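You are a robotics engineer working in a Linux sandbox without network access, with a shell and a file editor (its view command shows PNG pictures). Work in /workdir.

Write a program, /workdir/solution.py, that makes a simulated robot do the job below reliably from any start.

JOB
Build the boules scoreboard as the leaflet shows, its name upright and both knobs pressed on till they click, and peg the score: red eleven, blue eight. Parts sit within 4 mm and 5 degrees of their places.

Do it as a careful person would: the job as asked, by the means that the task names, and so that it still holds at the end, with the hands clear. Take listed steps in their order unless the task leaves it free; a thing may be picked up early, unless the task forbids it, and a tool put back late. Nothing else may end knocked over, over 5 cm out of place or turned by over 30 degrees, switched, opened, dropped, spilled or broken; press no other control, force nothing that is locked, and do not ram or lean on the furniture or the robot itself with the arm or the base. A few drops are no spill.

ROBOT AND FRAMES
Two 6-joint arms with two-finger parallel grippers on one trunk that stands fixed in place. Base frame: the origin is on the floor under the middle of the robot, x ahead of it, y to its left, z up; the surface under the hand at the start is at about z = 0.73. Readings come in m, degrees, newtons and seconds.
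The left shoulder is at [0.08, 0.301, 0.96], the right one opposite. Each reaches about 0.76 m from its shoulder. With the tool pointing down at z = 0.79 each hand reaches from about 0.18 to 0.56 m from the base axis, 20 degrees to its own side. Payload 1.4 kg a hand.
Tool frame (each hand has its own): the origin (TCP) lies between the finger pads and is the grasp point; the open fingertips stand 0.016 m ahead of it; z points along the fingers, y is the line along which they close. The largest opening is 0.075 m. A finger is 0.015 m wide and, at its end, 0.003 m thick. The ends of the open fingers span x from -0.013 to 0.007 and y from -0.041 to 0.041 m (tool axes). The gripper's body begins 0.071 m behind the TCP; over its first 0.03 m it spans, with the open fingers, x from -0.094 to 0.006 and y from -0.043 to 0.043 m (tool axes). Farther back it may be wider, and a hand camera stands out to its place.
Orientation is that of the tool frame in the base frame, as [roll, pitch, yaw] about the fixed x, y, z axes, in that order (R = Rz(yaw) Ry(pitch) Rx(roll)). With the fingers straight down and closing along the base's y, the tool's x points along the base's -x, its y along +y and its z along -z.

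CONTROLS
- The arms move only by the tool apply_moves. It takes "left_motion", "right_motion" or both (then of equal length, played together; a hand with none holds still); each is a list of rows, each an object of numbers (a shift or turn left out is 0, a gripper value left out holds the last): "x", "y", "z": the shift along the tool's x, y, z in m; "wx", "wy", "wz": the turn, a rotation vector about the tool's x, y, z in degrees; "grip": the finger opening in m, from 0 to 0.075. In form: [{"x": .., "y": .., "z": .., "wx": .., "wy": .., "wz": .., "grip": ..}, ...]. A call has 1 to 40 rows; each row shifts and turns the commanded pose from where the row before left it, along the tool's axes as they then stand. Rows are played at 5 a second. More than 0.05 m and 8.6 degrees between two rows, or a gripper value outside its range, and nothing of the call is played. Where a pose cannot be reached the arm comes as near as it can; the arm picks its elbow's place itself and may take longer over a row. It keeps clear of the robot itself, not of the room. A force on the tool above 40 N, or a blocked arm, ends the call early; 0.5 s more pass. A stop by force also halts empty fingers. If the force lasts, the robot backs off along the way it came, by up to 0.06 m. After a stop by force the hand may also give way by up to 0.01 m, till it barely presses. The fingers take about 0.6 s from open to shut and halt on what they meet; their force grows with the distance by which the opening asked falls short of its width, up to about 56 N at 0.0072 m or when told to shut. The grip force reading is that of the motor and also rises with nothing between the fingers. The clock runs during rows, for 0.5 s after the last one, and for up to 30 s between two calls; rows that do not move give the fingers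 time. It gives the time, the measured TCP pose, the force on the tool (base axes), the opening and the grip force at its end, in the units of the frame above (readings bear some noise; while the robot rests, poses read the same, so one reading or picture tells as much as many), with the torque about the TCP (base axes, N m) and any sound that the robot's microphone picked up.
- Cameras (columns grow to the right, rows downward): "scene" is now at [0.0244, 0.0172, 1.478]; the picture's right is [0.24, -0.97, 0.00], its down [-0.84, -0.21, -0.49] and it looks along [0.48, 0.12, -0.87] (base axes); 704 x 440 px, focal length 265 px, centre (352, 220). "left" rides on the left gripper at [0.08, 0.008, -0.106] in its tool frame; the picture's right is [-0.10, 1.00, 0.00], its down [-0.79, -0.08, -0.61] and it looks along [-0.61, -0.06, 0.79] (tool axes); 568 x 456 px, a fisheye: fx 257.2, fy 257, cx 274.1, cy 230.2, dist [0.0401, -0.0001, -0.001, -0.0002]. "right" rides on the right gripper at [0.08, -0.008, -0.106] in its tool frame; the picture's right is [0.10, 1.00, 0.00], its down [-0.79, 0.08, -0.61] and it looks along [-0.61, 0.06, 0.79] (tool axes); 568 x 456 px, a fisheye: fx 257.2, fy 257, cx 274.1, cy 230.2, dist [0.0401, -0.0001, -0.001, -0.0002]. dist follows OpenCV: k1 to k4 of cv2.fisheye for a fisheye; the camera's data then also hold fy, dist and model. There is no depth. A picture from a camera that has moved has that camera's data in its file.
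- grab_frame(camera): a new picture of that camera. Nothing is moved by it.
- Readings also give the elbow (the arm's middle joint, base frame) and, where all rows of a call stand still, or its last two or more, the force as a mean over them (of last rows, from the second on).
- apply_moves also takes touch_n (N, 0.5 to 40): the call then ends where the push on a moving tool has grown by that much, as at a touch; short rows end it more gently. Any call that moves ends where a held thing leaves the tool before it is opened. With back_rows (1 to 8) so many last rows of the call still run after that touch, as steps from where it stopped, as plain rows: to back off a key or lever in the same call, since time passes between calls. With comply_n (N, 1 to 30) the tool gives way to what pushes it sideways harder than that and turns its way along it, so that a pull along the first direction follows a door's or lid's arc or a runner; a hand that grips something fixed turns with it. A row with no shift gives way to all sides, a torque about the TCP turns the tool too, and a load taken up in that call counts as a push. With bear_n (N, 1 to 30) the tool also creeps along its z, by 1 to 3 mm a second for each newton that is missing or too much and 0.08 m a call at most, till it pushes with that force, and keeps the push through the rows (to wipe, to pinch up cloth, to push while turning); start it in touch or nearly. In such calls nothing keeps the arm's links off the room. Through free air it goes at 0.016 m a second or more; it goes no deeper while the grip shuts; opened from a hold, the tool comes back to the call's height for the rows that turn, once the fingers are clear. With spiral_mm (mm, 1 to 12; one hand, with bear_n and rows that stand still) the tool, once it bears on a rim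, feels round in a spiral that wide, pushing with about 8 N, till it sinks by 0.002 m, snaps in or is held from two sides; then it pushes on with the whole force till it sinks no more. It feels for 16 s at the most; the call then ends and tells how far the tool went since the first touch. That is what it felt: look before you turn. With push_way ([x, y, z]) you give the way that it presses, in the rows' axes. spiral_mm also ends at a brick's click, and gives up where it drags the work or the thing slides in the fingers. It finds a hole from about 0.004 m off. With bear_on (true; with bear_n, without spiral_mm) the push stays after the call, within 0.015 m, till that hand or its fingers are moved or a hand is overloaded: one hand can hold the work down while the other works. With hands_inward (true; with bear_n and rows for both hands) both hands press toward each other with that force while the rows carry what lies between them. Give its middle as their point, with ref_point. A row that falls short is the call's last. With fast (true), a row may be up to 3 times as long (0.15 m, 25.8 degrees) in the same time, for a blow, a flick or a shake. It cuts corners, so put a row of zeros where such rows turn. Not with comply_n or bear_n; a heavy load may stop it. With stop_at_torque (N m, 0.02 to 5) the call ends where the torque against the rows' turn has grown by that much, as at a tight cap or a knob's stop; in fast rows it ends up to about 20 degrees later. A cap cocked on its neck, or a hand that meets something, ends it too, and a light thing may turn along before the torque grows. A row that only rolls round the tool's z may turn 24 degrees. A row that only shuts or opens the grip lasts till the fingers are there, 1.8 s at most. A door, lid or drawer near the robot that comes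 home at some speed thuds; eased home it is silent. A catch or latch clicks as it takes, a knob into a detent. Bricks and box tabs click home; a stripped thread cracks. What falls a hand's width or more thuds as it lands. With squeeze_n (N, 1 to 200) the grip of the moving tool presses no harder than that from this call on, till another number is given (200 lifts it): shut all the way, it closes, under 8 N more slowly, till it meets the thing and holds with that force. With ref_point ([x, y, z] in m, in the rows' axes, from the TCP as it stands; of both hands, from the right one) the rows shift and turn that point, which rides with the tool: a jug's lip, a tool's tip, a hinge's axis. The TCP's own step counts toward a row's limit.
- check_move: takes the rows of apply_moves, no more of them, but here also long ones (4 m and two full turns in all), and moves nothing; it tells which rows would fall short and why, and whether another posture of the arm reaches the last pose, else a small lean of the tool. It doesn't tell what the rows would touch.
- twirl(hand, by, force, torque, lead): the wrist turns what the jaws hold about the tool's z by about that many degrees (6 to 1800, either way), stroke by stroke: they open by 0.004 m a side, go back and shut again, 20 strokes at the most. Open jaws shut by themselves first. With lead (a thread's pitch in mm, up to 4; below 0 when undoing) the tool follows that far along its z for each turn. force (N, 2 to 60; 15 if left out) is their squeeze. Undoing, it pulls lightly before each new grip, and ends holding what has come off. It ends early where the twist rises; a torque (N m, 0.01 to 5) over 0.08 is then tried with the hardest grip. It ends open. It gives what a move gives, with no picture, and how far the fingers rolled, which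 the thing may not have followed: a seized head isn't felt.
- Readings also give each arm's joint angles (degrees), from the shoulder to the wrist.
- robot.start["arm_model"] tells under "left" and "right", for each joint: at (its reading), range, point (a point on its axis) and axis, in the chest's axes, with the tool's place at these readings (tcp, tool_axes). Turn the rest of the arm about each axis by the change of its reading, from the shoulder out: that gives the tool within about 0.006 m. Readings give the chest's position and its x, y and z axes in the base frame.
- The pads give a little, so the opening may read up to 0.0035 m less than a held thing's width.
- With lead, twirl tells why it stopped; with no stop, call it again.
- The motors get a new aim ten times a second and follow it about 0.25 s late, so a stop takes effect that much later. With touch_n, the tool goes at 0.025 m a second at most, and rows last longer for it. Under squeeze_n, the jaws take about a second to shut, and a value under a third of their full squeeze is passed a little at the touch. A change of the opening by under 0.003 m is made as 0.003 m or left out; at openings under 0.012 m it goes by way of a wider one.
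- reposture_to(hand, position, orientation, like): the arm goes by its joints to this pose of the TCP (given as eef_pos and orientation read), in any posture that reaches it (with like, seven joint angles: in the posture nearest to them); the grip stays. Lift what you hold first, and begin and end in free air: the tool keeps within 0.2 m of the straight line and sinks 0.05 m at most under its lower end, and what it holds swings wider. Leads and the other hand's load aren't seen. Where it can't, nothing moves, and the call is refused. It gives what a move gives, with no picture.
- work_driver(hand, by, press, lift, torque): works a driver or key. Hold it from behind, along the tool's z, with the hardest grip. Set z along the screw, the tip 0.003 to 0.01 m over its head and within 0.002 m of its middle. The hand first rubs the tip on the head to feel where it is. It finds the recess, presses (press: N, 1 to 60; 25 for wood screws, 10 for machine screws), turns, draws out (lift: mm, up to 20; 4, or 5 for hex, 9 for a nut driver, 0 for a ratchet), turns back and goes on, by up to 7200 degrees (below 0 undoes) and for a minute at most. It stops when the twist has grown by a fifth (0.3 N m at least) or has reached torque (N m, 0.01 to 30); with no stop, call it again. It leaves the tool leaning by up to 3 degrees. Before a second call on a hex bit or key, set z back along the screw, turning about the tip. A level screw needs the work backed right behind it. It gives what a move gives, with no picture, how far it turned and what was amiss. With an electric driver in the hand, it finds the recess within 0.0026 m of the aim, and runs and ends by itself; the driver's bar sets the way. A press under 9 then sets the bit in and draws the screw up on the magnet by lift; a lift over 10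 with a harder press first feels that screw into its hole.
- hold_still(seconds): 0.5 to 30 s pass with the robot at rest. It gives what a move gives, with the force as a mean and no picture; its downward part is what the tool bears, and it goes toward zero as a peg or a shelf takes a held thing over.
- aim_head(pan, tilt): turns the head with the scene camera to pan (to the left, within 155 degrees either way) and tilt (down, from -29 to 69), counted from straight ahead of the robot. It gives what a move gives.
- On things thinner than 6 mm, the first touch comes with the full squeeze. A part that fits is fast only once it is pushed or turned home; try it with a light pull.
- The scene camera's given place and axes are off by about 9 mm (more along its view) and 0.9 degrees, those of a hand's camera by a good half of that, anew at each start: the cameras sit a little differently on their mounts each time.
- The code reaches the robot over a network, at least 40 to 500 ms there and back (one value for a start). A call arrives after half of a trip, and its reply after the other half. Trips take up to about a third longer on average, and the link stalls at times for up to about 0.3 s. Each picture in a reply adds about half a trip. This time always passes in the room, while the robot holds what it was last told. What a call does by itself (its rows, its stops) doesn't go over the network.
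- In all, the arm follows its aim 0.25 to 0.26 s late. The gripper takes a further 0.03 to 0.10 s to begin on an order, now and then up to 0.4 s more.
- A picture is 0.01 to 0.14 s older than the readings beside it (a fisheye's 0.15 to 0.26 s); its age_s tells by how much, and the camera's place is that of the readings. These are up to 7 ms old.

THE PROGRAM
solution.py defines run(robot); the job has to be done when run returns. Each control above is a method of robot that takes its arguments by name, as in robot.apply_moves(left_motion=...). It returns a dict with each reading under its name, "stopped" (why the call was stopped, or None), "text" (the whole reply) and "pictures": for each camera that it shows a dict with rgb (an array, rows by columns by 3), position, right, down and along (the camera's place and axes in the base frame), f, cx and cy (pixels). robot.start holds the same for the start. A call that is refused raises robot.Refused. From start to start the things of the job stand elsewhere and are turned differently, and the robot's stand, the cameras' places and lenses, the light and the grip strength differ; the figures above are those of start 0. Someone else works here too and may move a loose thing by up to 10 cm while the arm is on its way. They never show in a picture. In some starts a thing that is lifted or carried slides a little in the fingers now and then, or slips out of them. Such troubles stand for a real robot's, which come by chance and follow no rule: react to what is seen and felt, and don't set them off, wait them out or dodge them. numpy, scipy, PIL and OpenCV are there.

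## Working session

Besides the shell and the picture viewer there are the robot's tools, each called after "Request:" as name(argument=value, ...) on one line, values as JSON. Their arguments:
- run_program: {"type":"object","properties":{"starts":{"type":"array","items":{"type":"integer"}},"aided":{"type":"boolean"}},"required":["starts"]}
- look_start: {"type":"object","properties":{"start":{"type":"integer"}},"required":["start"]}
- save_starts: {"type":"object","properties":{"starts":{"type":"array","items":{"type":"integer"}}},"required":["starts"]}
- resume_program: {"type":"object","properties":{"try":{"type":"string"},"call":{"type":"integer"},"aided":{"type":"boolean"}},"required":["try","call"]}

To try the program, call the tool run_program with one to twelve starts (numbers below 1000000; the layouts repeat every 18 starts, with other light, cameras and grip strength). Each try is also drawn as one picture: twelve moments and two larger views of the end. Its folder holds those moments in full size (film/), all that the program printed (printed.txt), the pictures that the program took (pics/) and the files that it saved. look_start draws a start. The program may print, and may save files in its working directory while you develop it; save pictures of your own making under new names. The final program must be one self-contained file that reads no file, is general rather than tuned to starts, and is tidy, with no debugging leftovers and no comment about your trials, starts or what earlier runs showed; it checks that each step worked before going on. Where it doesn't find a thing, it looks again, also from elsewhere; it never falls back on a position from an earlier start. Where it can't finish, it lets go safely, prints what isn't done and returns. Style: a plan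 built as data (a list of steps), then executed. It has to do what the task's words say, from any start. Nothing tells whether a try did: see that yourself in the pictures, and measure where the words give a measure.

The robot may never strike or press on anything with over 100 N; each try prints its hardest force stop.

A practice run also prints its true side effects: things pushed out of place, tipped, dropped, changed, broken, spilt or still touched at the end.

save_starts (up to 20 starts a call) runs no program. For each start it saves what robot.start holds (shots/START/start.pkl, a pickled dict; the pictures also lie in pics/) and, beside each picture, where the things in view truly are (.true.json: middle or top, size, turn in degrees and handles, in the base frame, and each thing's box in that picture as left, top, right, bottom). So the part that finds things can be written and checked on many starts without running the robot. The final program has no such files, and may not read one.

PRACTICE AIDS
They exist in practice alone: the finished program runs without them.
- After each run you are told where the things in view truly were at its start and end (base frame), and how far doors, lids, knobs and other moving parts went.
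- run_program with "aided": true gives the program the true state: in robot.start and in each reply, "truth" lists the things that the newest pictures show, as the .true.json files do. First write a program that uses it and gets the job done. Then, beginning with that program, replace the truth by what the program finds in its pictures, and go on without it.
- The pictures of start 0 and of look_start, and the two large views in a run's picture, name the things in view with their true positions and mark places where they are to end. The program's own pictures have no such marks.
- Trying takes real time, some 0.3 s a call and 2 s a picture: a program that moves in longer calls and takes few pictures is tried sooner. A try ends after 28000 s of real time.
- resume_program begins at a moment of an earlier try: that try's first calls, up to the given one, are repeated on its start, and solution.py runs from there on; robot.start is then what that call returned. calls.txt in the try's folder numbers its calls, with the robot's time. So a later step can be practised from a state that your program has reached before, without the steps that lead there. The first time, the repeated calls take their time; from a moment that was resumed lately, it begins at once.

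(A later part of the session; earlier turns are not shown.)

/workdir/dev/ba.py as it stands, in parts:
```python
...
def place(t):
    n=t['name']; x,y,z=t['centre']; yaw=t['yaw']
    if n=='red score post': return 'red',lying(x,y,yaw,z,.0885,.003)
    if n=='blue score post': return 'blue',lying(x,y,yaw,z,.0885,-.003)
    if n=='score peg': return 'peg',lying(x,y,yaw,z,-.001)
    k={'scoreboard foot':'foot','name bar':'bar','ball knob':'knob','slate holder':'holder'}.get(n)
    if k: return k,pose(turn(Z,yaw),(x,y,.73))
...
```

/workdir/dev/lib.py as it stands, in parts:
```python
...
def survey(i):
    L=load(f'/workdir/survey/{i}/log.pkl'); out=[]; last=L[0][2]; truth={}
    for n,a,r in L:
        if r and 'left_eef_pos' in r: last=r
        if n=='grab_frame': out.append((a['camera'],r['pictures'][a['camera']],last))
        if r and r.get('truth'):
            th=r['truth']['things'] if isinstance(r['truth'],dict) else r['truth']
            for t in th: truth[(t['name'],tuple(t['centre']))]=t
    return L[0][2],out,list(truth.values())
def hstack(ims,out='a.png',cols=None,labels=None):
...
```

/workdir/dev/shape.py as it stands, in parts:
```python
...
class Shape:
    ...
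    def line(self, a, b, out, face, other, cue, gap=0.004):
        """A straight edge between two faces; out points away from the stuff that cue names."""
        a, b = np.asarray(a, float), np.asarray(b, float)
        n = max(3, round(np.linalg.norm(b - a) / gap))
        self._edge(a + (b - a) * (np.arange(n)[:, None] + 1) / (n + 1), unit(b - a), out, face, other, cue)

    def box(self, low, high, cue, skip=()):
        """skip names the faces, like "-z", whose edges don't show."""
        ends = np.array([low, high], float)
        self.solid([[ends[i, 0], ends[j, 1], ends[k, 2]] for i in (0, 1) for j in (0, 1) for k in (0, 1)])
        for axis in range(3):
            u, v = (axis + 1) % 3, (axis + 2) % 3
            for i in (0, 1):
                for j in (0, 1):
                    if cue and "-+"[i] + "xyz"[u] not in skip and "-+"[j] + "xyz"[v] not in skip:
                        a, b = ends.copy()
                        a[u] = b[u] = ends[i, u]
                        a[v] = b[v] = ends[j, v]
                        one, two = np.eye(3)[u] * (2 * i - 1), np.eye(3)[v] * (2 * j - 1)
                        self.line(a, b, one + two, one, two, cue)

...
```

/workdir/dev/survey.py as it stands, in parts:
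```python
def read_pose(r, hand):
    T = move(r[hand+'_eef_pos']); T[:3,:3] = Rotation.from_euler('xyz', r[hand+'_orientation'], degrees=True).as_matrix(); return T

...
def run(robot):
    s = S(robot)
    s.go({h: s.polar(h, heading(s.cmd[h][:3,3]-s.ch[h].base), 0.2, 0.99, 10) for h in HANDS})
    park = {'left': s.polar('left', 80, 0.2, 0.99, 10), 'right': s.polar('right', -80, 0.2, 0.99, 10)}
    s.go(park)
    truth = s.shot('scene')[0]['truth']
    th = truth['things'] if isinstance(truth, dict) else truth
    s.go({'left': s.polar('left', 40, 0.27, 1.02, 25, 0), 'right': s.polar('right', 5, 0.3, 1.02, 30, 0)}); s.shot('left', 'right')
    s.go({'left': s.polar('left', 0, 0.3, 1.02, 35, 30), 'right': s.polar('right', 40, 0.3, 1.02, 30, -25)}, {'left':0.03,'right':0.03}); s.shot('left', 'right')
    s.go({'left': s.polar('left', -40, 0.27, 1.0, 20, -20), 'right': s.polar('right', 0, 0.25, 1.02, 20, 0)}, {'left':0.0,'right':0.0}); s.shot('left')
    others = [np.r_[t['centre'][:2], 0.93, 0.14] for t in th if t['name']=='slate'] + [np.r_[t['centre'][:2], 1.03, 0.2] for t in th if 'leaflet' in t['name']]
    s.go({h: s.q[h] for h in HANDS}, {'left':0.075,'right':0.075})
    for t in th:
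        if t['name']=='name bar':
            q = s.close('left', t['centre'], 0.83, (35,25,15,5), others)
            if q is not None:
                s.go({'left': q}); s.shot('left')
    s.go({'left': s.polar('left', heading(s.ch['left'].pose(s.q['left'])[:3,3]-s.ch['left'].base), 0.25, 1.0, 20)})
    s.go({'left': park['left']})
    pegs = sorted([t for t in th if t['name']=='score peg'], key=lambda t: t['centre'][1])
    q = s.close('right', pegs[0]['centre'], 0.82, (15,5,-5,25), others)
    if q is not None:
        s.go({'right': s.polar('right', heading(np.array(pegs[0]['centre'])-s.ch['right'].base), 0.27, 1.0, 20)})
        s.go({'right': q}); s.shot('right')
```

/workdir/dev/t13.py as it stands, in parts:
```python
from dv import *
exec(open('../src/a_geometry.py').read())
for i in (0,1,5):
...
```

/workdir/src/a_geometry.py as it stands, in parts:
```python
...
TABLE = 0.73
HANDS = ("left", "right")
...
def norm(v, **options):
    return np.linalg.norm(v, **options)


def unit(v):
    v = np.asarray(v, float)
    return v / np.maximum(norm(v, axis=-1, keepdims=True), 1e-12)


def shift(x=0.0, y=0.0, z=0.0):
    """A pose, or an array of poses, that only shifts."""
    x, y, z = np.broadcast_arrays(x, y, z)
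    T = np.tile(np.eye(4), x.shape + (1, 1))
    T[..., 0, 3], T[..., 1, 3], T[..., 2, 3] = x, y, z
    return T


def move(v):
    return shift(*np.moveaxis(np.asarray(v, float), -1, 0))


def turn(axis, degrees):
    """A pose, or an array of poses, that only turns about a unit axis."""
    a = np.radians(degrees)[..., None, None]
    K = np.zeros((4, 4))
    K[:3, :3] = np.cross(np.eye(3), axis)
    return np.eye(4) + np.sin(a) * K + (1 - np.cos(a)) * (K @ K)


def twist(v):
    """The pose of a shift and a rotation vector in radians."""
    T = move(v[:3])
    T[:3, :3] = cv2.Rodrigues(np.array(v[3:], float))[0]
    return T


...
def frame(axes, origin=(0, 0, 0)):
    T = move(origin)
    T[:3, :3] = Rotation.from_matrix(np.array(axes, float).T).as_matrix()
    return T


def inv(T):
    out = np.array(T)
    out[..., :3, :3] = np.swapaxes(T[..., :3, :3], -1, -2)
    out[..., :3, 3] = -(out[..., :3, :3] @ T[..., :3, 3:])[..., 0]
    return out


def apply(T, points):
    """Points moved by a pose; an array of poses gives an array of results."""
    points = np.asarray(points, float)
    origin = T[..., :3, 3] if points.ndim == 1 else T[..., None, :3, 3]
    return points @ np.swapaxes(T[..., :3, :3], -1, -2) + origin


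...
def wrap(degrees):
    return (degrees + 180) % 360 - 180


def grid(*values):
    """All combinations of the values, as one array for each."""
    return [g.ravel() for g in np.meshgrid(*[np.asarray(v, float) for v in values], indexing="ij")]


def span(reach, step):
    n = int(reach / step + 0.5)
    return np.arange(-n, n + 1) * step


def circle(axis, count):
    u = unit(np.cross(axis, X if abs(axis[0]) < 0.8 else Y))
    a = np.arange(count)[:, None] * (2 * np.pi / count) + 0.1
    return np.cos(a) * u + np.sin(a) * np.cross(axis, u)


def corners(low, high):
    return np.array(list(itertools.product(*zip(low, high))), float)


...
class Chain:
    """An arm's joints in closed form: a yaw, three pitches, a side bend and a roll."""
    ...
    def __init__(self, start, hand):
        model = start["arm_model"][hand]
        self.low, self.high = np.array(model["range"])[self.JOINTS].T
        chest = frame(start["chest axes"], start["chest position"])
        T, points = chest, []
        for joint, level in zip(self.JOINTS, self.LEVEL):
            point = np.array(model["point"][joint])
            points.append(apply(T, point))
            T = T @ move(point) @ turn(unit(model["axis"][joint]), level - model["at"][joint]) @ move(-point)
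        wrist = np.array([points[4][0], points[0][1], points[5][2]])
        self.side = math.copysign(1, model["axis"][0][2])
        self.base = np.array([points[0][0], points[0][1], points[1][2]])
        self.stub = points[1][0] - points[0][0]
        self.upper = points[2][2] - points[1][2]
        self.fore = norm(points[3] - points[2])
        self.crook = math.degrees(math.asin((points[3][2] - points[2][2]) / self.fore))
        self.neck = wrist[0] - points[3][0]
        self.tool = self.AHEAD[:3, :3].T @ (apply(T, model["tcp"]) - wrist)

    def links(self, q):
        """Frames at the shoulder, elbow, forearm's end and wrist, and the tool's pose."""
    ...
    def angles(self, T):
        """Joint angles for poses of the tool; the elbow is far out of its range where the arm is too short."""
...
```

View /workdir/pics/a.png

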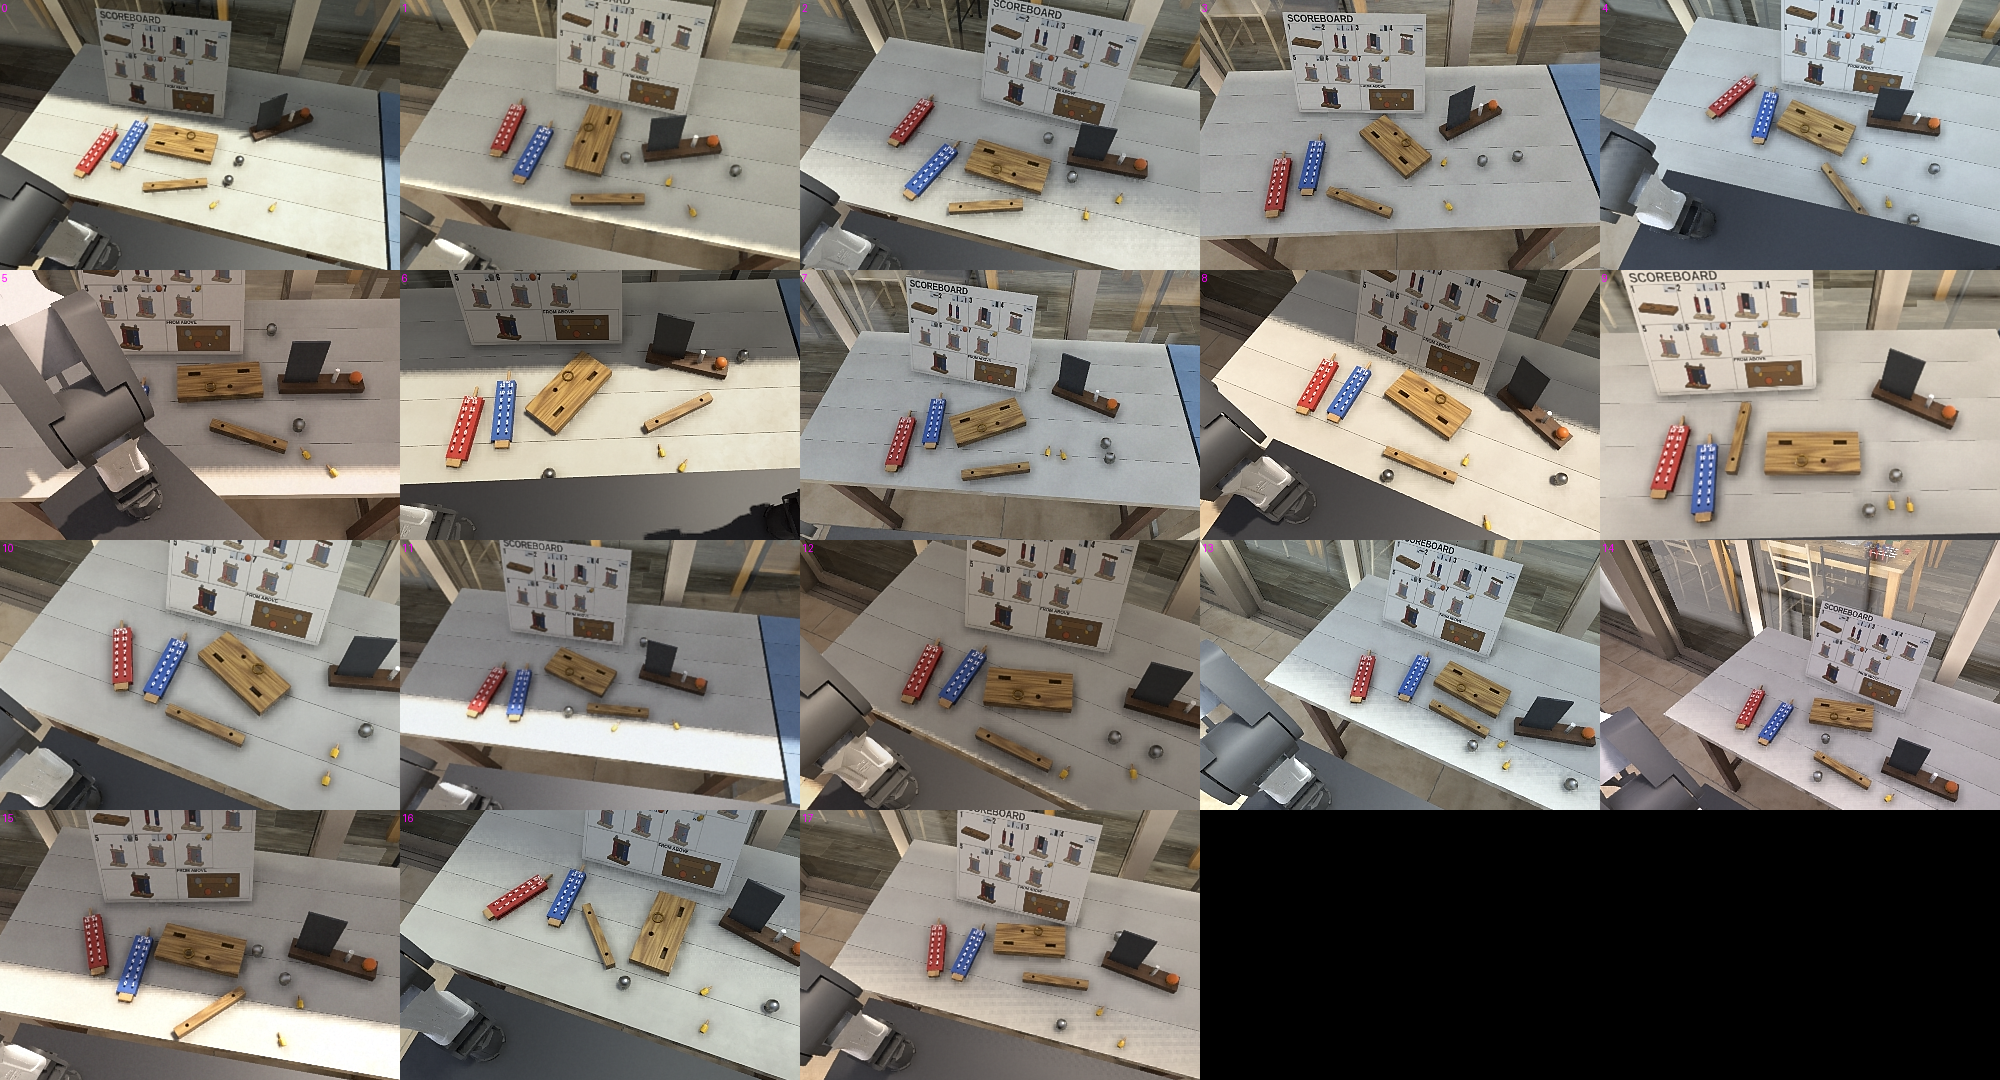

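```bash
cd /workdir/src; cat > b_shapes.py <<'EOF'


# ---------------------------------------------------------------- the parts' models (millimetres)

MM = 0.001
CUES = ("crease", "hole", "dark", "steel", "white", "wood", "red", "blue", "yellow", "orange", "brown")


class Shape:
    """A thing's looks and bulk: edges to find in pictures, and convex solids. Built in millimetres."""

    def __init__(self):
        self.solids, self.blocks, self.rods, self.balls = [], [], [], []
        self.edges = np.zeros((0, 17))

    def solid(self, vertices):
        vertices = np.asarray(vertices, float) * MM
        planes = ConvexHull(vertices).equations
        self.solids.append(planes[np.unique(planes.round(5), axis=0, return_index=True)[1]])
        self.blocks.append((vertices.min(0), vertices.max(0)))
        return self

    def _edge(self, points, along, out, face, other, cue):
        columns = [np.broadcast_to(np.asarray(v, float), points.shape) for v in (along, out, face, other)]
        labels = np.tile([CUES.index(cue), norm(points[1] - points[0]) * MM], (len(points), 1))
        self.edges = np.vstack([self.edges, np.hstack([points * MM, labels] + columns)])

    def line(self, a, b, out, face, other, cue, gap=4):
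        """A straight edge between two faces; out points away from the stuff that cue names."""
        a, b = np.asarray(a, float), np.asarray(b, float)
        points = np.linspace(a, b, max(3, round(norm(b - a) / gap)) + 2)[1:-1]
        self._edge(points, unit(b - a), out, face, other, cue)
        return self

    def box(self, low, high, cue=None, skip=()):
        """skip names the faces, like "-z", whose edges don't show."""
        ends = np.array([low, high], float)
        for u, i, j in itertools.product(range(3), (0, 1), (0, 1)):
            v = (u + 1) % 3
            if cue and "-+"[i] + "xyz"[u] not in skip and "-+"[j] + "xyz"[v] not in skip:
                a, b = ends.copy()
                a[u] = b[u] = ends[i, u]
                a[v] = b[v] = ends[j, v]
                one, two = np.eye(3)[u] * (2 * i - 1), np.eye(3)[v] * (2 * j - 1)
                self.line(a, b, one + two, one, two, cue)
        return self.solid(corners(low, high))

    def patch(self, centre, u, v, cue, gap=2):
        """A rectangle with the half sides u and v, in the face that looks along u x v."""
        face = unit(np.cross(u, v))
        for out, along in ((u, v), (-u, v), (v, u), (-v, u)):
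            self.line(centre + out - along, centre + out + along, out, face, face, cue, gap)
        return self

    def hole(self, centre, face, radius, count):
        rim = circle(face, count)
        self._edge(centre + radius * rim, np.cross(face, rim), rim, face, face, "hole")
        return self

    def rod(self, x, y, low, high, radius, cue, rims=()):
        """An upright cylinder; rims lists the ends (-1, 1) that show."""
        self.rods.append((np.array([x, y, low]) * MM, np.array([x, y, high]) * MM, radius * MM, CUES.index(cue)))
        ring = circle(Z, 24)
        for end in rims:
            centre = np.array([x, y, high if end > 0 else low])
            self._edge(centre + radius * ring, np.cross(Z, ring), ring + end * Z, end * Z, ring, cue)
        return self.solid(np.vstack([radius * circle(Z, 12) + (x, y, z) for z in (low, high)]))

    def ball(self, z, radius, cue):
        self.balls.append((z * MM * Z, radius * MM, CUES.index(cue)))
        return self.solid(np.vstack([radius * (math.cos(a) * circle(Z, 8) + math.sin(a) * Z) + z * Z
                                     for a in (-1.3, -0.65, 0, 0.65, 1.3)]))

    def outline(self, eye):
        """The edge points that face an eye, as rows of place, cue, spacing, direction and outward way."""
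        E = self.edges.copy()
        view = unit(eye - E[:, :3])
        facing = np.sort([(view * E[:, 11:14]).sum(1), (view * E[:, 14:17]).sum(1)], axis=0)
        flat = (E[:, 11:14] * E[:, 14:17]).sum(1) > 0.99
        E[(facing[0] > 0) & ~flat, 3] = CUES.index("crease")
        rows = [E[np.where(flat | (facing[0] > 0), facing[0] > 0.15, facing[1] > 0), :11]]
        for a, b, radius, cue in self.rods:
            off = (eye - a) * (1, 1, 0)
            c = min(radius / max(norm(off), 1e-6), 1.0)
            line = np.linspace(a, b, max(3, round(norm(b - a) / 0.002)) + 2)[1:-1]
            for side in (-1, 1) if c < 0.9 else ():
                out = c * unit(off) + side * math.sqrt(1 - c * c) * np.cross(Z, unit(off))
                rows.append(np.hstack([line + radius * out, np.tile(np.r_[cue, 0.002, Z, out], (len(line), 1))]))
        for centre, radius, cue in self.balls:
            view, c = unit(eye - centre), min(radius / norm(eye - centre), 0.99)
            ring = circle(view, 48)
            out = c * view + math.sqrt(1 - c * c) * ring
            rows.append(np.hstack([centre + radius * out, np.tile([cue, radius / 8], (48, 1)), np.cross(view, ring), out]))
        return np.vstack(rows)

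    def hides(self, eye, points, grow):
        """Which points lie in or behind the solids, grown by so much, as seen from the eye."""
        hidden = np.zeros(len(points), bool)
        for planes in self.solids:
            start = planes[:, :3] @ eye + planes[:, 3] - grow
            if start.max() > 0:
                slope = (points - eye) @ planes[:, :3].T + 1e-12
                t = -start / slope
                hidden |= np.where(slope < 0, t, 0).max(1) < np.where(slope >= 0, t, 1).min(1).clip(0, 1)
        return hidden


FOOT_TOP, POST_HEIGHT, BAR_HEIGHT, TENON = 25.6, 165.0, 24.0, 18.0
SIDE = {"red": -1, "blue": 1}
CHALK_HOLE, RING = (25.0, -26.0), (-25.0, -26.0)


def mortise(colour):
    return np.array([65.0 * SIDE[colour], 22.0, FOOT_TOP])


def score_hole(points):
    """Even scores run up a post's left side and odd ones up its right."""
    return np.array([10.0 if points % 2 else -10.0, -9.0, 16.0 + 21.0 * (points // 2)])


def foot_shape():
    """It stands on z = 0 with its front to -y; so do the other parts."""
    shape = Shape().box((-110, -52, 0), (110, 52, FOOT_TOP), "wood")
    for colour in SIDE:
        shape.patch(mortise(colour), 16.5 * X, 6.3 * Y, "hole")
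    return shape.hole(np.r_[CHALK_HOLE, FOOT_TOP], Z, 6.4, 20).rod(*RING, FOOT_TOP, 31, 15, "crease", (1,))


def post_shape(colour):
    left, right = sorted((20 * SIDE[colour], -26 * SIDE[colour]))
    shape = Shape().box((left, -9, 0), (right, 9, POST_HEIGHT), colour)
    for points in range(14):
        shape.hole(score_hole(points), -Y, 2.7, 8)
    return shape.box((-16, -6, -TENON), (16, 6, 0), "wood", ("+z",)).rod(0, 0, POST_HEIGHT, POST_HEIGHT + 34, 4, "wood")


def bar_shape():
    shape = Shape().box((-95, -12, 0), (95, 12, BAR_HEIGHT), "wood")
    for x in (-65, 65):
        shape.hole(np.array([x, 0, BAR_HEIGHT]), Z, 4.4, 16).hole(x * X, -Z, 4.4, 16)
    return shape


def leaflet_shape():
    """A panel that leans back from its lower edge; its brown plan view stands out."""
    up = np.array([0, math.sin(math.radians(28)), math.cos(math.radians(28))])
    shape = Shape().patch(150 * up, 210 * X, 149 * up, "white", 10)
    shape.patch(100 * X + 48 * up, 65 * X, 34 * up, "brown", 4)
    for k in range(10):
        shape.solid([x * X + (30 * k + h) * up + y * Y for x in (-210, 210) for h in (0, 30) for y in (0, 50)])
    return shape


SHAPES = {
    "foot": foot_shape(),
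    "red": post_shape("red"),
    "blue": post_shape("blue"),
    "bar": bar_shape(),
    "holder": Shape().box((-110, -25, 0), (110, 25, 22), "brown"),
    "slate": Shape().box((-43.5, -3, 0), (43.5, 3, 160), "dark"),
    "leaflet": leaflet_shape(),
    "jack": Shape().ball(15, 15, "orange"),
    "chalk": Shape().rod(0, 0, 0, 60, 6, "white", (-1, 1)),
    "knob": Shape().ball(19, 15, "steel").rod(0, 0, 0, 10, 12.5, "steel", (-1,)),
    "peg": Shape().rod(0, 0, -18, 0, 7, "yellow", (-1, 1)).rod(0, 0, 0, 16, 2.4, "wood", (1,)),
}
IN_HOLDER = {"slate": (-55, 0, 6), "chalk": (32, 0, 6), "jack": (86, 0, 22)}


# ---------------------------------------------------------------- the robot's model

OPEN = 0.075
CAMERA_MOUNTS = {"left": twist(np.r_[0.0795, 0.0078, -0.1068, np.radians([-28.5, -31.4, 91.7])]),
                 "right": twist(np.r_[0.0795, -0.0076, -0.1059, np.radians([-30.6, -27.75, 81.05])])}
JAW_OUTLINE = [
    [(-42.7, -37.5, -39.1), (-16.3, -37.5, -0.8), (-3.7, -37.5, 13.2), (5.6, -37.5, 13.4)],
    [(7.2, -39.6, 13.5), (8, -44.2, -14.3), (7.9, -61.8, -55.9), (7.2, -62.5, -63.5), (-21.4, -63, -63.3)],
    [(7.2, 37.5, 14.1), (-3.9, 37.5, 13.9), (-16.7, 37.5, 0.6), (-28, 37.5, -17.3)],
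    [(-25.3, 59.4, -70.5), (6.2, 61.2, -69.1), (4.7, 62.2, -51.8), (7.2, 59.6, -49.1), (7.4, 44.5, -13.8), (7.3, 39.9, 12.3)],
    [(7.4, 26.4, -65.2), (8.2, 5, -65.7)],
    [(-41, -30.2, -98.6), (-39.3, -29.1, -89.2)],
    [(-31.7, 27.3, -91.2), (-30.9, 27.7, -99.4)],
]
FINGER_PROFILE = [(12, -6, 4), (5, -13, 5), (-4, -20, 7), (-15, -27, 10), (-29, -37, 16), (-45, -48, 22), (-61, -62, 26)]
PALM = Shape().box((-94, -43, -105), (8, 43, -64)).rod(-44, 0, -215, -105, 31, "dark").box((-14, -22, -135), (101, 22, -110))
FINGERS = {side: Shape().solid([(x, side * y, z) for z, far, thick in FINGER_PROFILE + [(14, -4, 3), (-70, -62, 25)]
                                for x, y in ((far, 0), (8, 0), (8, thick - 1), (0.4 * far, thick - 1))]) for side in (-1, 1)}
TRUNK = Shape().box((-70, -450, 850), (165, 450, 892)).box((-60, -50, 892), (50, 50, 1430))
LIMB = Shape().box((-20, -40, -40), (280, 40, 40))


def jaw_shape(hand):
    """The open jaws' outline as their own camera sees it; the right hand mirrors the left."""
    shape, mirror = Shape(), 1 if hand == "left" else -1
    for line in JAW_OUTLINE:
        line = np.array(line) * (1, mirror, 1)
        for a, b in zip(line, line[1:]):
            view = unit(CAMERA_MOUNTS[hand][:3, 3] / MM - a)
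            shape.line(a, b, mirror * np.cross(b - a, view), view, view, "dark", 2.5)
    return shape
EOF
cat > c_picture.py <<'EOF'


# ---------------------------------------------------------------- pictures

# A stuff's colour against the table's: hue and its spread in degrees, least and usual saturation.
COLOURS = {"wood": (43, 14, 0.12, 0.35), "red": (0, 14, 0.3, 0.7), "blue": (-140, 25, 0.2, 0.5),
           "yellow": (50, 10, 0.45, 0.9), "orange": (27, 9, 0.5, 0.9), "brown": (28, 16, 0.1, 0.3)}
SHADES = {"hole": -2.5, "dark": -2.5, "steel": -3.0, "white": 5.0}


def ramp(value, low, high):
    return np.clip((value - low) / (high - low), 0, 1)


def sample(image, pixels):
    pixels = np.ascontiguousarray(pixels, np.float32)
    return cv2.remap(image, pixels, None, cv2.INTER_LINEAR, borderMode=cv2.BORDER_REPLICATE)


class Picture:
    """One picture with its lens, and maps of how much each pixel looks like each stuff."""

    def __init__(self, data):
        self.rgb = np.asarray(data["rgb"], np.float32)[..., :3]
        self.size = np.array(self.rgb.shape[1::-1])
        self.f = np.array([data["f"], data.get("fy", data["f"])], float)
        self.centre = np.array([data["cx"], data["cy"]], float)
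        self.bend = np.r_[data["dist"][::-1], 1.0] if data.get("model") == "fisheye" else None
        self.given = frame([data["right"], data["down"], data["along"]], data["position"])
        self.tone = np.log(cv2.GaussianBlur(self.rgb, (0, 0), 0.6) + 12)
        self.white = np.zeros(3, np.float32)
        self.maps = {}

    def project(self, points):
        r = np.maximum(np.hypot(points[..., 0], points[..., 1]), 1e-9)
        t = np.minimum(np.arctan2(r, points[..., 2]), 1.5)
        out = np.tan(t) if self.bend is None else t * np.polyval(self.bend, t * t)
        return points[..., :2] * (out / r)[..., None] * self.f + self.centre

    def shows(self, pixels):
        inside = ((pixels > 3) & (pixels < self.size - 4)).all(-1)
        return inside if self.bend is None else inside & (norm(pixels - self.centre, axis=-1) < 275)

    def balance(self, table_pixels):
        """Takes the table's colour for grey."""
        self.white = np.median(sample(self.tone, table_pixels[None])[0], axis=0)

    def likeness(self, cue):
        if cue not in self.maps:
            tone = self.tone - self.white
            if cue in COLOURS:
                hue, spread, least, usual = COLOURS[cue]
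                a = tone[..., 0] - (tone[..., 1] + tone[..., 2]) / 2
                b = (tone[..., 1] - tone[..., 2]) * math.sqrt(0.75)
                off = wrap(np.degrees(np.arctan2(b, a)) - hue)
                self.maps[cue] = ramp(np.hypot(a, b), least, usual) * ramp(np.abs(off), 2 * spread, spread)
            else:
                self.maps[cue] = SHADES.get(cue, 0.0) * (tone.min(-1) if cue == "white" else tone.max(-1))
            self.maps[cue] = self.maps[cue].astype(np.float32)
        return self.maps[cue]

    def _slopes(self, cue, blur):
        """Steps across a blurred map; without a cue, the tensor of the colours' steps."""
        if (cue, blur) not in self.maps:
            image = cv2.GaussianBlur(self.likeness(cue) if cue else self.tone, (0, 0), blur) * (blur / 3)
            x, y = cv2.Sobel(image, -1, 1, 0), cv2.Sobel(image, -1, 0, 1)
            self.maps[cue, blur] = np.dstack([x, y] if cue else [(x * x).mean(-1), (x * y).mean(-1), (y * y).mean(-1)])
        return self.maps[cue, blur]

    def evidence(self, pixels, normals, cues, blur):
        """How well blurred edges fit each of many outlines, point by point."""
        nx, ny = normals.T.astype(np.float32)
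        xx, xy, yy = np.moveaxis(sample(self._slopes(None, blur), pixels), -1, 0)
        across = np.maximum(xx * nx * nx + 2 * xy * nx * ny + yy * ny * ny, 0)
        score = 0.4 * np.tanh((np.sqrt(across) - np.sqrt(np.maximum(xx + yy - across, 0))) / 0.25)
        for cue in set(cues) - {0}:
            k = cues == cue
            step = sample(self._slopes(CUES[cue], blur), pixels[:, k])
            score[:, k] += 0.6 * np.tanh(-(step[..., 0] * nx[k] + step[..., 1] * ny[k]) / 0.7)
        return score

    def peaks(self, pixels, normals, cues, reach):
        """Edges near points, along their normals: offsets in pixels, and weights that are 0 where there is none."""
        s = span(reach + 2, 0.5)
        along = normals[:, ::-1] * (-1, 1)
        line = pixels[:, None] + s[:, None] * normals[:, None]
        profile = sum(cv2.remap(self.rgb, (line + a * along[:, None]).astype(np.float32), None, cv2.INTER_CUBIC,
                                borderMode=cv2.BORDER_REPLICATE) for a in (-1.2, 0, 1.2)) / 3
        slope = norm(profile[:, 5:-3] - profile[:, 3:-5], axis=-1)
        a, b, c = slope[:, :-2], slope[:, 1:-1], slope[:, 2:]
        offsets = s[5:-5] + 0.25 * (a - c) / np.minimum(a - 2 * b + c, -1e-6)
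        tone = np.log(np.maximum(profile, 0) + 12)
        weights = ((b > a) & (b >= c)) * ramp(norm(tone[:, 7:-3] - tone[:, 3:-7], axis=-1), 0.05, 0.25)
        for cue in set(cues) - {0}:
            k = cues == cue
            like = sample(self.likeness(CUES[cue]), line[k])
            step = like[:, 1:-9] - like[:, 9:-1]
            weights[k] *= np.clip(1.5 * step + (0.1 if CUES[cue] == "hole" else 0.4), 0.25 * (CUES[cue] != "hole"), 1)
        return np.where(weights > 0, offsets, 0), weights
EOF
cat > d_world.py <<'EOF'


# ---------------------------------------------------------------- the filter

def spread(mm, degrees, axes=np.eye(4)):
    """A pose's covariance from its spreads along and about some axes."""
    R = np.kron(np.eye(2), axes[:3, :3])
    sigma = np.r_[np.broadcast_to(mm, 3) * MM, np.radians(np.broadcast_to(degrees, 3))]
    return R * sigma ** 2 @ R.T


def adjoint(T):
    A = np.kron(np.eye(2), T[:3, :3])
    A[:3, 3:] = np.cross(T[:3, 3], T[:3, :3].T).T
    return A


class Filter:
    """A Kalman filter on the errors of all its members."""

    def __init__(self):
        self.members, self.P = [], np.zeros((0, 0))

    def enrol(self, member, covariance):
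        n = len(self.P)
        self.members.append(member)
        self.P = np.pad(self.P, (0, len(covariance)))
        self.P[n:, n:] = covariance
        return slice(n, len(self.P))

    def fade(self, index, keep, noise):
        self.P[index] *= keep
        self.P[:, index] *= keep
        self.P[index, index] += noise

    def update(self, G, H, b):
        """Takes in the information H and b about G times the errors."""
        PG = self.P @ G.T
        gain = PG @ np.linalg.inv(np.eye(len(H)) + H @ G @ PG)
        self.P -= gain @ H @ PG.T
        self.P = (self.P + self.P.T) / 2
        for member in self.members:
            member.correct(gain[member.index] @ b)


class Frame:
    """A pose that rides on its parent, known only so well."""

    def __init__(self, kalman, parent=None, rel=np.eye(4), covariance=np.zeros((6, 6))):
        self.kalman, self.parent, self.rel = kalman, parent, rel
        self.index = kalman.enrol(self, covariance)

    @property
    def pose(self):
        return self.parent.pose @ self.rel if self.parent else self.rel

    def jacobian(self):
        J = self.parent.jacobian() if self.parent else np.zeros((6, len(self.kalman.P)))
        J[:, self.index] = adjoint(self.pose)
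        return J

    def correct(self, error):
        self.rel = self.rel @ twist(error)

    def settle(self, parent, rel, covariance):
        self.parent, self.rel = parent, rel
        self.kalman.fade(self.index, 0.0, covariance)

    def loosen(self, covariance):
        self.kalman.fade(self.index, 1.0, covariance)


class Joints:
    """Where an arm truly is, given its readings: a shifted base, and joints with offsets, sag, play and drift."""
    OFFSET, SAG, SLUMP = [1.0, 1.0, 1.0, 1.8, 1.8, 1.8], [0, 2, 2, 3, 3, 3], [0, 0, 0, 0.15, 0.15, 0.15]
    PLAY, DRIFT = [0.12, 0.03, 0.03, 0.06, 0.06, 0.1], [0.06, 0.06, 0.06, 0.1, 0.1, 0.1]

    def __init__(self, kalman, chain, q):
        self.kalman, self.chain = kalman, chain
        sigma = np.r_[[0.006] * 3, self.OFFSET, self.SAG, self.SLUMP, self.PLAY, self.DRIFT]
        self.index = kalman.enrol(self, np.diag(sigma ** 2))
        self.values, self.way, self.q = np.zeros(len(sigma)), np.zeros(6), q
        self.read(q)

    def _terms(self, q):
        J = self.chain.jacobian(q)
        weight = self.chain.pose(q)[:3, :3] @ (-0.035, 0, -0.1)
        lever = -np.degrees(J[2] + np.cross(J[3:].T, weight)[:, 2])
        return np.hstack([np.diag(v) for v in (np.ones(6), lever, np.tanh(lever / 0.01), -self.way, np.ones(6))])

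    def read(self, q):
        keep = math.exp(-norm(q - self.q) / 40)
        self.values[-6:] *= keep
        self.kalman.fade(slice(self.index.stop - 6, self.index.stop), keep, (1 - keep ** 2) * np.diag(self.DRIFT) ** 2)
        self.way = np.clip(self.way + (q - self.q) / 0.15, -1, 1)
        self.q, self.terms = q, self._terms(q)
        self.correct(0.0)

    def correct(self, error):
        self.values = self.values + error
        self.true = self.q + self.terms @ self.values[3:]
        self.pose = move(self.values[:3]) @ self.chain.pose(self.true)

    def jacobian(self):
        J = np.zeros((6, len(self.kalman.P)))
        J[:, self.index] = np.hstack([np.eye(6, 3), adjoint(move(self.pose[:3, 3])) @ self.chain.jacobian(self.true) @ self.terms])
        return J

    def reading_for(self, true):
        return true - self._terms(true) @ self.values[3:]


class Body(Frame):
    """A thing with a shape; known tells whether its pose can be trusted."""

    def __init__(self, kalman, name, shape=None):
        super().__init__(kalman)
        self.name, self.kind = name, name.split()[-1] if name.split()[-1] in SHAPES else name.split()[0]
        self.shape = shape or SHAPES[self.kind]
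        self.known = False
        self.middle = np.mean(self.shape.blocks[0], axis=0) if self.shape.blocks else np.zeros(3)

    @property
    def centre(self):
        return apply(self.pose, self.middle)


@dataclass
class Fit:
    """How a body's edges matched a picture: its shift from the guess, and the information about that."""
    shift: np.ndarray
    H: np.ndarray
    b: np.ndarray
    quality: float
    length: float
    surprise: float


class View:
    """A picture, taken by a camera of the filter, in which bodies are matched."""

    def __init__(self, world, camera, data):
        self.world, self.camera, self.picture = world, camera, Picture(data)
        x, y = grid(np.arange(0.25, 0.65, 0.01), np.arange(-0.4, 0.7, 0.01))
        table = np.c_[x, y, np.full(len(x), TABLE)]
        table = table[self.sees(table)]
        if len(table) > 150:
            self.picture.balance(self.pixels(table))
            world.whites[camera] = self.picture.white
        self.picture.white = world.whites.get(camera, self.picture.white)

    def pixels(self, points):
        return self.picture.project(apply(inv(self.camera.pose), points))

    def sees(self, points, but=()):
        seen = self.picture.shows(self.pixels(points))
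        seen[seen] = ~self.world.hides(self.camera.pose[:3, 3], points[seen], but)
        return seen

    def _outline(self, body, M):
        """The rows of a body's outline that show when its pose in the camera is M."""
        eye = inv(M)[:3, 3]
        rows = body.shape.outline(eye)
        rows = rows[~body.shape.hides(eye, rows[:, :3], -0.0006)]
        if body.kind == "jaws":
            return rows[self.picture.shows(self.picture.project(apply(M, rows[:, :3])))]
        return rows[self.sees(apply(self.camera.pose @ M, rows[:, :3]), [body])]

    def _edges(self, rows, M):
        """Pixels, normals, pixel lengths and the pixels' Jacobians by the body's pose."""
        points = rows[:, :3]
        pixels = self.picture.project(apply(M, points))
        slope = np.stack([self.picture.project(apply(M, points + 1e-5 * axis)) - pixels for axis in np.eye(3)], -1) / 1e-5
        along, out = (slope @ rows[:, 5:8, None])[..., 0], (slope @ rows[:, 8:11, None])[..., 0]
        normals = unit(along)[:, ::-1] * (-1, 1)
        normals *= np.where((normals * out).sum(1) < 0, -1, 1)[:, None]
        return pixels, normals, norm(along, axis=1) * rows[:, 4], np.concatenate([slope, np.cross(points[:, None], slope)], -1)

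    def _seek(self, rows, M, S):
        """The shift, within the covariance S, at which an outline best fits the blurred picture."""
        rows = rows[::1 + len(rows) // 110]
        pixels, normals, lengths, J = self._edges(rows, M)
        values, vectors = np.linalg.eigh(S)
        root = vectors * np.sqrt(np.maximum(values, 0))
        _, sways, ways = np.linalg.svd((J @ root).reshape(-1, 6) / math.sqrt(len(rows)), full_matrices=False)
        root, weights = root @ ways.T, np.minimum(lengths, 6)
        if sways[0] < 1.0:
            return np.zeros(6)
        size = norm(pixels.std(0))
        blurs = [b for b in (6.0, 3.0, 1.5) if b < min(sways[0], size / 2)] + [1.0]
        random = np.random.default_rng(0)
        z = random.normal(size=(int(np.clip(40 * np.maximum(sways / blurs[0], 1).prod(), 400, 6000)), 6)) * 1.4 * np.minimum(sways, 1)
        for blur in blurs:
            for _ in range(2):
                moved = pixels + (z @ (J @ root).reshape(-1, 6).T).reshape(len(z), -1, 2)
                score = self.picture.evidence(moved, normals, rows[:, 3].astype(int), blur) @ weights / weights.sum()
                best = z[np.argsort(0.005 * (z * z).sum(1) - score)[:30]]
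                z = np.vstack([best, np.repeat(best, 15, 0) + random.normal(size=(450, 6)) * np.minimum(0.6 * blur / sways, 0.4)])
        return root @ best[0]

    def match(self, body, pose, S):
        """Fits a body, guessed at a pose with the covariance S against the camera, to the picture's edges."""
        guess = inv(self.camera.pose) @ pose
        rows = self._outline(body, guess)
        if len(rows) < 10:
            return None
        x = self._seek(rows, guess, S)
        for reach, widths in ((4, (1.6, 1.2, 0.9)), (2.5, (0.9, 0.7, 0.6)), (2, (0.6, 0.5))):
            M = guess @ twist(x)
            rows = rows if reach < 2.5 else self._outline(body, M)
            if len(rows) < 10:
                return None
            pixels, normals, lengths, J = self._edges(rows, M)
            A = (normals[:, None] @ J)[:, 0]
            scale = norm(A[:, :3], axis=1) * MM
            offsets, strengths = self.picture.peaks(pixels, normals, rows[:, 3].astype(int), reach)
            offsets, lengths = offsets + (A @ x)[:, None], np.minimum(lengths, 4)
            for width in widths:
                near = strengths * np.exp(-0.5 * ((offsets - (A @ x)[:, None]) / np.hypot(width, 0.25 * scale)[:, None]) ** 2)
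                found = near.sum(1)
                weights = lengths / 4 * found / (found + 0.3)
                weights *= min(1.0, 20 / max(weights.sum(), 1e-6)) / ((0.6 * width) ** 2 + (0.2 * scale) ** 2)
                H, b = A.T @ (A * weights[:, None]), A.T @ (weights * (near * offsets).sum(1) / (found + 1e-9))
                pull = np.linalg.solve(np.eye(6) + H @ S, b)
                x = S @ pull
        lengths = lengths * (rows[:, 3] > 0)
        return Fit(x, H, b, float(near.max(1) @ lengths / (lengths.sum() + 5)), float(lengths.sum()), float(pull @ x))

    def coupling(self, body):
        """How the filter's errors shift a body against the camera."""
        return adjoint(inv(body.pose)) @ (body.jacobian() - self.camera.jacobian())

    def fit(self, body, extra=0.0):
        G = self.coupling(body)
        return self.match(body, body.pose, G @ self.world.kalman.P @ G.T + extra)

    def accept(self, body, fit):
        self.world.kalman.update(self.coupling(body), fit.H, fit.b)
EOF
cat > ../dev/w0.py <<'EOF'
# provisional world for offline replay
from lib import *
for f in ('a_geometry','b_shapes','c_picture','d_world'): exec(compile(open(f'/workdir/src/{f}.py').read(),f,'exec'))
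def read_pose(r, hand):
    T = move(r[hand+'_eef_pos']); T[:3,:3] = Rotation.from_euler('xyz', r[hand+'_orientation'], degrees=True).as_matrix(); return T
class A:
    def __init__(s,k,start,h):
        s.h=h; s.chain=Chain(start,h); s.joints=Joints(k,s.chain,s.chain.angles(read_pose(start,h)))
        s.jit=Frame(k,s.joints); s.tool=Frame(k,s.jit,np.eye(4),spread(1,0.3)); s.camera=Frame(k,s.tool,CAMERA_MOUNTS[h],spread((5,2.5,5),0.35,inv(CAMERA_MOUNTS[h])))
        s.jaws=Body(k,'jaws',jaw_shape(h)); s.jaws.parent=s.tool; s.read(start)
    def read(s,r):
        s.joints.read(s.chain.angles(read_pose(r,s.h))); s.gap=r[s.h+'_finger_gap']; s.jit.settle(s.joints,np.eye(4),spread(0.12,0.04))
    def solids(s):
        T=s.tool.pose; sh,el,end,wr,_=move(s.joints.values[:3])@np.array(s.chain.links(s.joints.true))
        return [(PALM,T),(LIMB,sh@turn(Y,-90)),(LIMB,el),(LIMB,wr@shift(-0.24))][:3]+[(FINGERS[k],T@shift(y=k*s.gap/2)) for k in (-1,1)]
class W:
    def __init__(s,start):
        s.kalman=Filter(); s.whites={}; s.arms={h:A(s.kalman,start,h) for h in HANDS}
        s.cams={h:s.arms[h].camera for h in HANDS}; s.cams['scene']=Frame(s.kalman,None,Picture(start['pictures']['scene']).given,spread((6,6,9),0.7))
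        s.bodies=[]
    def hides(s,eye,pts,but=()):
        hid=np.zeros(len(pts),bool)
        L=[(b.shape,b.pose,0.0005) for b in s.bodies if b.known and b not in but]+[(TRUNK,np.eye(4),0.005)]+[(sh,T,0.0015) for a in s.arms.values() for sh,T in a.solids()]
        for sh,T,g in L:
            Ti=inv(T); hid|=sh.hides(apply(Ti,eye),apply(Ti,pts),g)
        return hid
def lying(x,y,yaw,z,c,cx=0): return shift(x,y,z)@turn(Z,yaw)@turn(X,-90)@shift(x=-cx,z=-c)
def place(t):
    n=t['name']; x,y,z=t['centre']; yaw=t['yaw']
    if n=='red score post': return 'red post',lying(x,y,yaw,.739,.0885,.003)
    if n=='blue score post': return 'blue post',lying(x,y,yaw,.739,.0885,-.003)
    if n=='score peg': return 'peg',lying(x,y,yaw,.737,-.001)
    if 'leaflet' in n: return 'leaflet',shift(x,y,.73)@turn(Z,yaw)@shift(y=-.096)
    k={'scoreboard foot':'foot','name bar':'bar','ball knob':'knob','slate holder':'holder','slate':'slate','chalk stick':'chalk','jack ball':'jack'}.get(n)
    return k,shift(x,y,t['foot_top_z'][0])@turn(Z,yaw)
ORDER=['foot','red','blue','holder','bar','slate','leaflet','jack','peg','knob','chalk']
def overlay(v,bodies,sc=2,crop=None,up=True):
    im=cv2.resize(v.picture.rgb.astype(np.uint8),None,fx=sc,fy=sc,interpolation=cv2.INTER_CUBIC)
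    for b in bodies:
        M=inv(v.camera.pose)@b.pose; rows=v._outline(b,M)
        for a,c in zip(v.picture.project(apply(M,rows[:,:3])),rows[:,3]):
            cv2.circle(im,(int(((a[0]+0.5)*sc-0.5)*8),int(((a[1]+0.5)*sc-0.5)*8)),6,(0,255,0) if c else (0,255,255),-1,cv2.LINE_AA,3)
    if crop: im=im[crop[1]*sc:crop[3]*sc,crop[0]*sc:crop[2]*sc]
    return im[::-1,::-1].copy() if v.picture.bend is not None and up else im
def replay(i,hook=None,verbose=False):
    start,P,T=survey(i); w=W(start)
    for t in T:
        n,p=place(t); b=Body(w.kalman,n); b.settle(None,p,spread((1,1,.1),(.05,.05,.7),inv(p)) if n!='leaflet' else spread((5,5,.1),(.05,.05,.7),inv(p))); b.known=True; w.bodies.append(b); b.truth=p
    w.bodies.sort(key=lambda b:ORDER.index(b.kind))
    for cam,p,r in [(h,start['pictures'][h],start) for h in HANDS]+P:
        for a in w.arms.values(): a.read(r)
        v=View(w,w.cams[cam],p); out=[]
        for b in ([w.arms[cam].jaws] if cam!='scene' and w.arms[cam].gap>.074 else [])+(w.bodies if r is not start else []):
            f=v.fit(b)
            if f:
                if f.quality>0.4 and b.kind!='leaflet': v.accept(b,f)
                out.append((b,f))
        if verbose: print(cam,' '.join(f'{b.kind}:{f.quality:.2f}/{f.length:.0f}/{f.surprise:.0f}' for b,f in out))
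        if hook: hook(i,cam,v,out)
    return w
EOF
cd ../dev; cat > t.py <<'EOF'
from w0 import *
ims=[]
t=time.time()
w=replay(int(sys.argv[1]),lambda i,c,v,o: ims.append(overlay(v,[b for b,f in o],1)),True); print(time.time()-t)
hstack(ims[2:],cols=3)
for a in w.arms.values(): print(a.joints.values[:3]*1000, a.joints.values[3:].reshape(5,6))
EOF
python t.py 2
```

```text
left jaws:0.73/587/3
right jaws:0.84/590/1
scene red:0.46/26/5 holder:0.82/157/13 slate:0.87/101/4 leaflet:0.49/586/38
left jaws:0.75/587/0 foot:0.84/101/3 red:0.74/339/4 blue:0.91/377/2 leaflet:0.94/244/1
right jaws:0.84/590/0 foot:0.79/307/2 red:0.48/142/4 blue:0.37/66/2 holder:0.68/228/26 slate:0.77/195/5 leaflet:0.47/455/5 jack:0.70/58/3 peg:0.44/72/1 peg:0.46/71/1 knob:0.73/57/1 knob:0.60/78/0 chalk:0.53/50/2
left foot:0.67/514/2 red:0.83/257/3 blue:0.80/186/3 holder:0.57/127/4 bar:0.51/188/1 slate:0.76/155/16 leaflet:0.64/540/12 jack:0.69/37/1 peg:0.57/53/2 peg:0.50/43/0 knob:0.73/62/0 knob:0.65/64/1 chalk:0.48/41/1
right foot:0.62/345/8 red:0.46/76/2 blue:0.61/229/1 holder:0.74/213/1 bar:0.86/203/3 slate:0.59/209/11 leaflet:0.49/444/21 jack:0.76/64/1 peg:0.57/75/3 peg:0.56/72/2 knob:0.78/61/0 knob:0.67/87/0 chalk:0.68/54/2
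left foot:0.73/516/6 red:0.70/195/6 blue:0.86/313/7 holder:0.76/148/2 bar:0.59/361/7 slate:0.87/69/1 leaflet:0.64/374/2 jack:0.69/40/0 peg:0.50/58/0 peg:0.42/44/2 knob:0.77/63/0 knob:0.61/69/1 chalk:0.27/42/0
left jaws:0.73/587/2 foot:0.69/494/2 red:0.71/241/5 blue:0.87/455/2 holder:0.66/79/3 bar:0.72/390/1 slate:0.87/167/3 leaflet:0.56/429/6 peg:0.53/56/0 peg:0.36/39/0 knob:0.72/58/0 knob:0.53/63/0
right jaws:0.72/590/1 foot:0.67/387/7 red:0.52/243/1 blue:0.57/205/1 holder:0.63/274/2 bar:0.65/150/3 slate:0.91/91/5 leaflet:0.58/158/6 jack:0.39/34/2 peg:0.61/127/4 peg:0.50/125/7 knob:0.56/94/2 chalk:0.46/93/3
3.050034761428833
[-7.4256  4.332   0.9989] [[-0.6581  0.9182 -0.4266 -0.6729 -1.679   1.8407]
 [ 0.     -1.7388 -1.5288 -0.0254  0.5045 -0.0136]
 [ 0.      0.      0.     -0.0047  0.1215 -0.0031]
 [ 0.1141  0.0006 -0.0084 -0.0356 -0.0954  0.0978]
 [ 0.001   0.0021  0.0031 -0.0025  0.0102 -0.0041]]
[-8.3359 -1.4692 -1.413 ] [[-0.5629  0.1584 -0.6625 -0.6951 -0.8144  0.2607]
 [ 0.      0.0484 -0.2408 -0.1529 -0.1711 -0.147 ]
 [ 0.      0.      0.     -0.0049 -0.0402 -0.0364]
 [ 0.0081  0.0009  0.0021 -0.0008 -0.026  -0.04  ]
 [-0.0194  0.0017 -0.0007  0.0098  0.1515 -0.0333]]
```

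```bash
cd /workdir; ls -la src dev | head -60
```

```text
dev:
total 180
drwxr-xr-x 2 agent agent  4096 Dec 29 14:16 .
drwxr-xr-x 9 agent agent  4096 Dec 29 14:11 ..
-rw-r--r-- 1 agent agent  8442 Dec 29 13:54 C004.pkl
-rw-r--r-- 1 agent agent  4407 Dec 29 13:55 ba.py
-rw-r--r-- 1 agent agent 12347 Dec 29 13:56 ba004.pkl
-rw-r--r-- 1 agent agent  1434 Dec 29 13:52 cam.py
-rw-r--r-- 1 agent agent   326 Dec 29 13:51 dv.py
-rw-r--r-- 1 agent agent  1611 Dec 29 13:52 dv2.py
-rw-r--r-- 1 agent agent  2346 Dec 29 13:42 ex1.py
-rw-r--r-- 1 agent agent  1657 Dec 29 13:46 ex2.py
-rw-r--r-- 1 agent agent  1966 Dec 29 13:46 exlib.py
-rw-r--r-- 1 agent agent  6663 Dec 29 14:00 fing.pkl
-rw-r--r-- 1 agent agent  5168 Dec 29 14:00 fing.py
-rw-r--r-- 1 agent agent  3038 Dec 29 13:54 kin.py
-rw-r--r-- 1 agent agent  1303 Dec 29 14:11 lib.py
-rw-r--r-- 1 agent agent   814 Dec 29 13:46 logwrap.py
-rwxr-xr-x 1 agent agent   852 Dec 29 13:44 mont.py
-rw-r--r-- 1 agent agent  5501 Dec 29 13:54 off.py
-rw-r--r-- 1 agent agent  6116 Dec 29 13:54 shape.py
-rw-r--r-- 1 agent agent  4096 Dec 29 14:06 survey.py
-rw-r--r-- 1 agent agent   265 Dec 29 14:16 t.py
-rw-r--r-- 1 agent agent   680 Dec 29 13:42 t1.py
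-rw-r--r-- 1 agent agent  1131 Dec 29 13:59 t10.py
-rw-r--r-- 1 agent agent   921 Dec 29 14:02 t11.py
-rw-r--r-- 1 agent agent  1428 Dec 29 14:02 t12.py
-rw-r--r-- 1 agent agent   704 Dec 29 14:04 t13.py
-rw-r--r-- 1 agent agent   325 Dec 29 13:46 t2.py
-rw-r--r-- 1 agent agent   707 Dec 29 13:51 t3.py
-rw-r--r-- 1 agent agent   580 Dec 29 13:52 t4.py
-rw-r--r-- 1 agent agent   689 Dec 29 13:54 t5.py
-rw-r--r-- 1 agent agent  1022 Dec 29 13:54 t6.py
-rw-r--r-- 1 agent agent   740 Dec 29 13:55 t7.py
-rw-r--r-- 1 agent agent  1752 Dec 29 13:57 t8.py
-rw-r--r-- 1 agent agent  1789 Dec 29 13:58 t9.py
-rw-r--r-- 1 agent agent  4036 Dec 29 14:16 w0.py

src:
total 48
drwxr-xr-x 2 agent agent  4096 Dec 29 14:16 .
drwxr-xr-x 9 agent agent  4096 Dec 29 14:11 ..
-rw-r--r-- 1 agent agent  7476 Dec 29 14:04 a_geometry.py
-rw-r--r-- 1 agent agent  9896 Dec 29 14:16 b_shapes.py
-rw-r--r-- 1 agent agent  5252 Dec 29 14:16 c_picture.py
-rw-r--r-- 1 agent agent 10361 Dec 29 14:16 d_world.py
```

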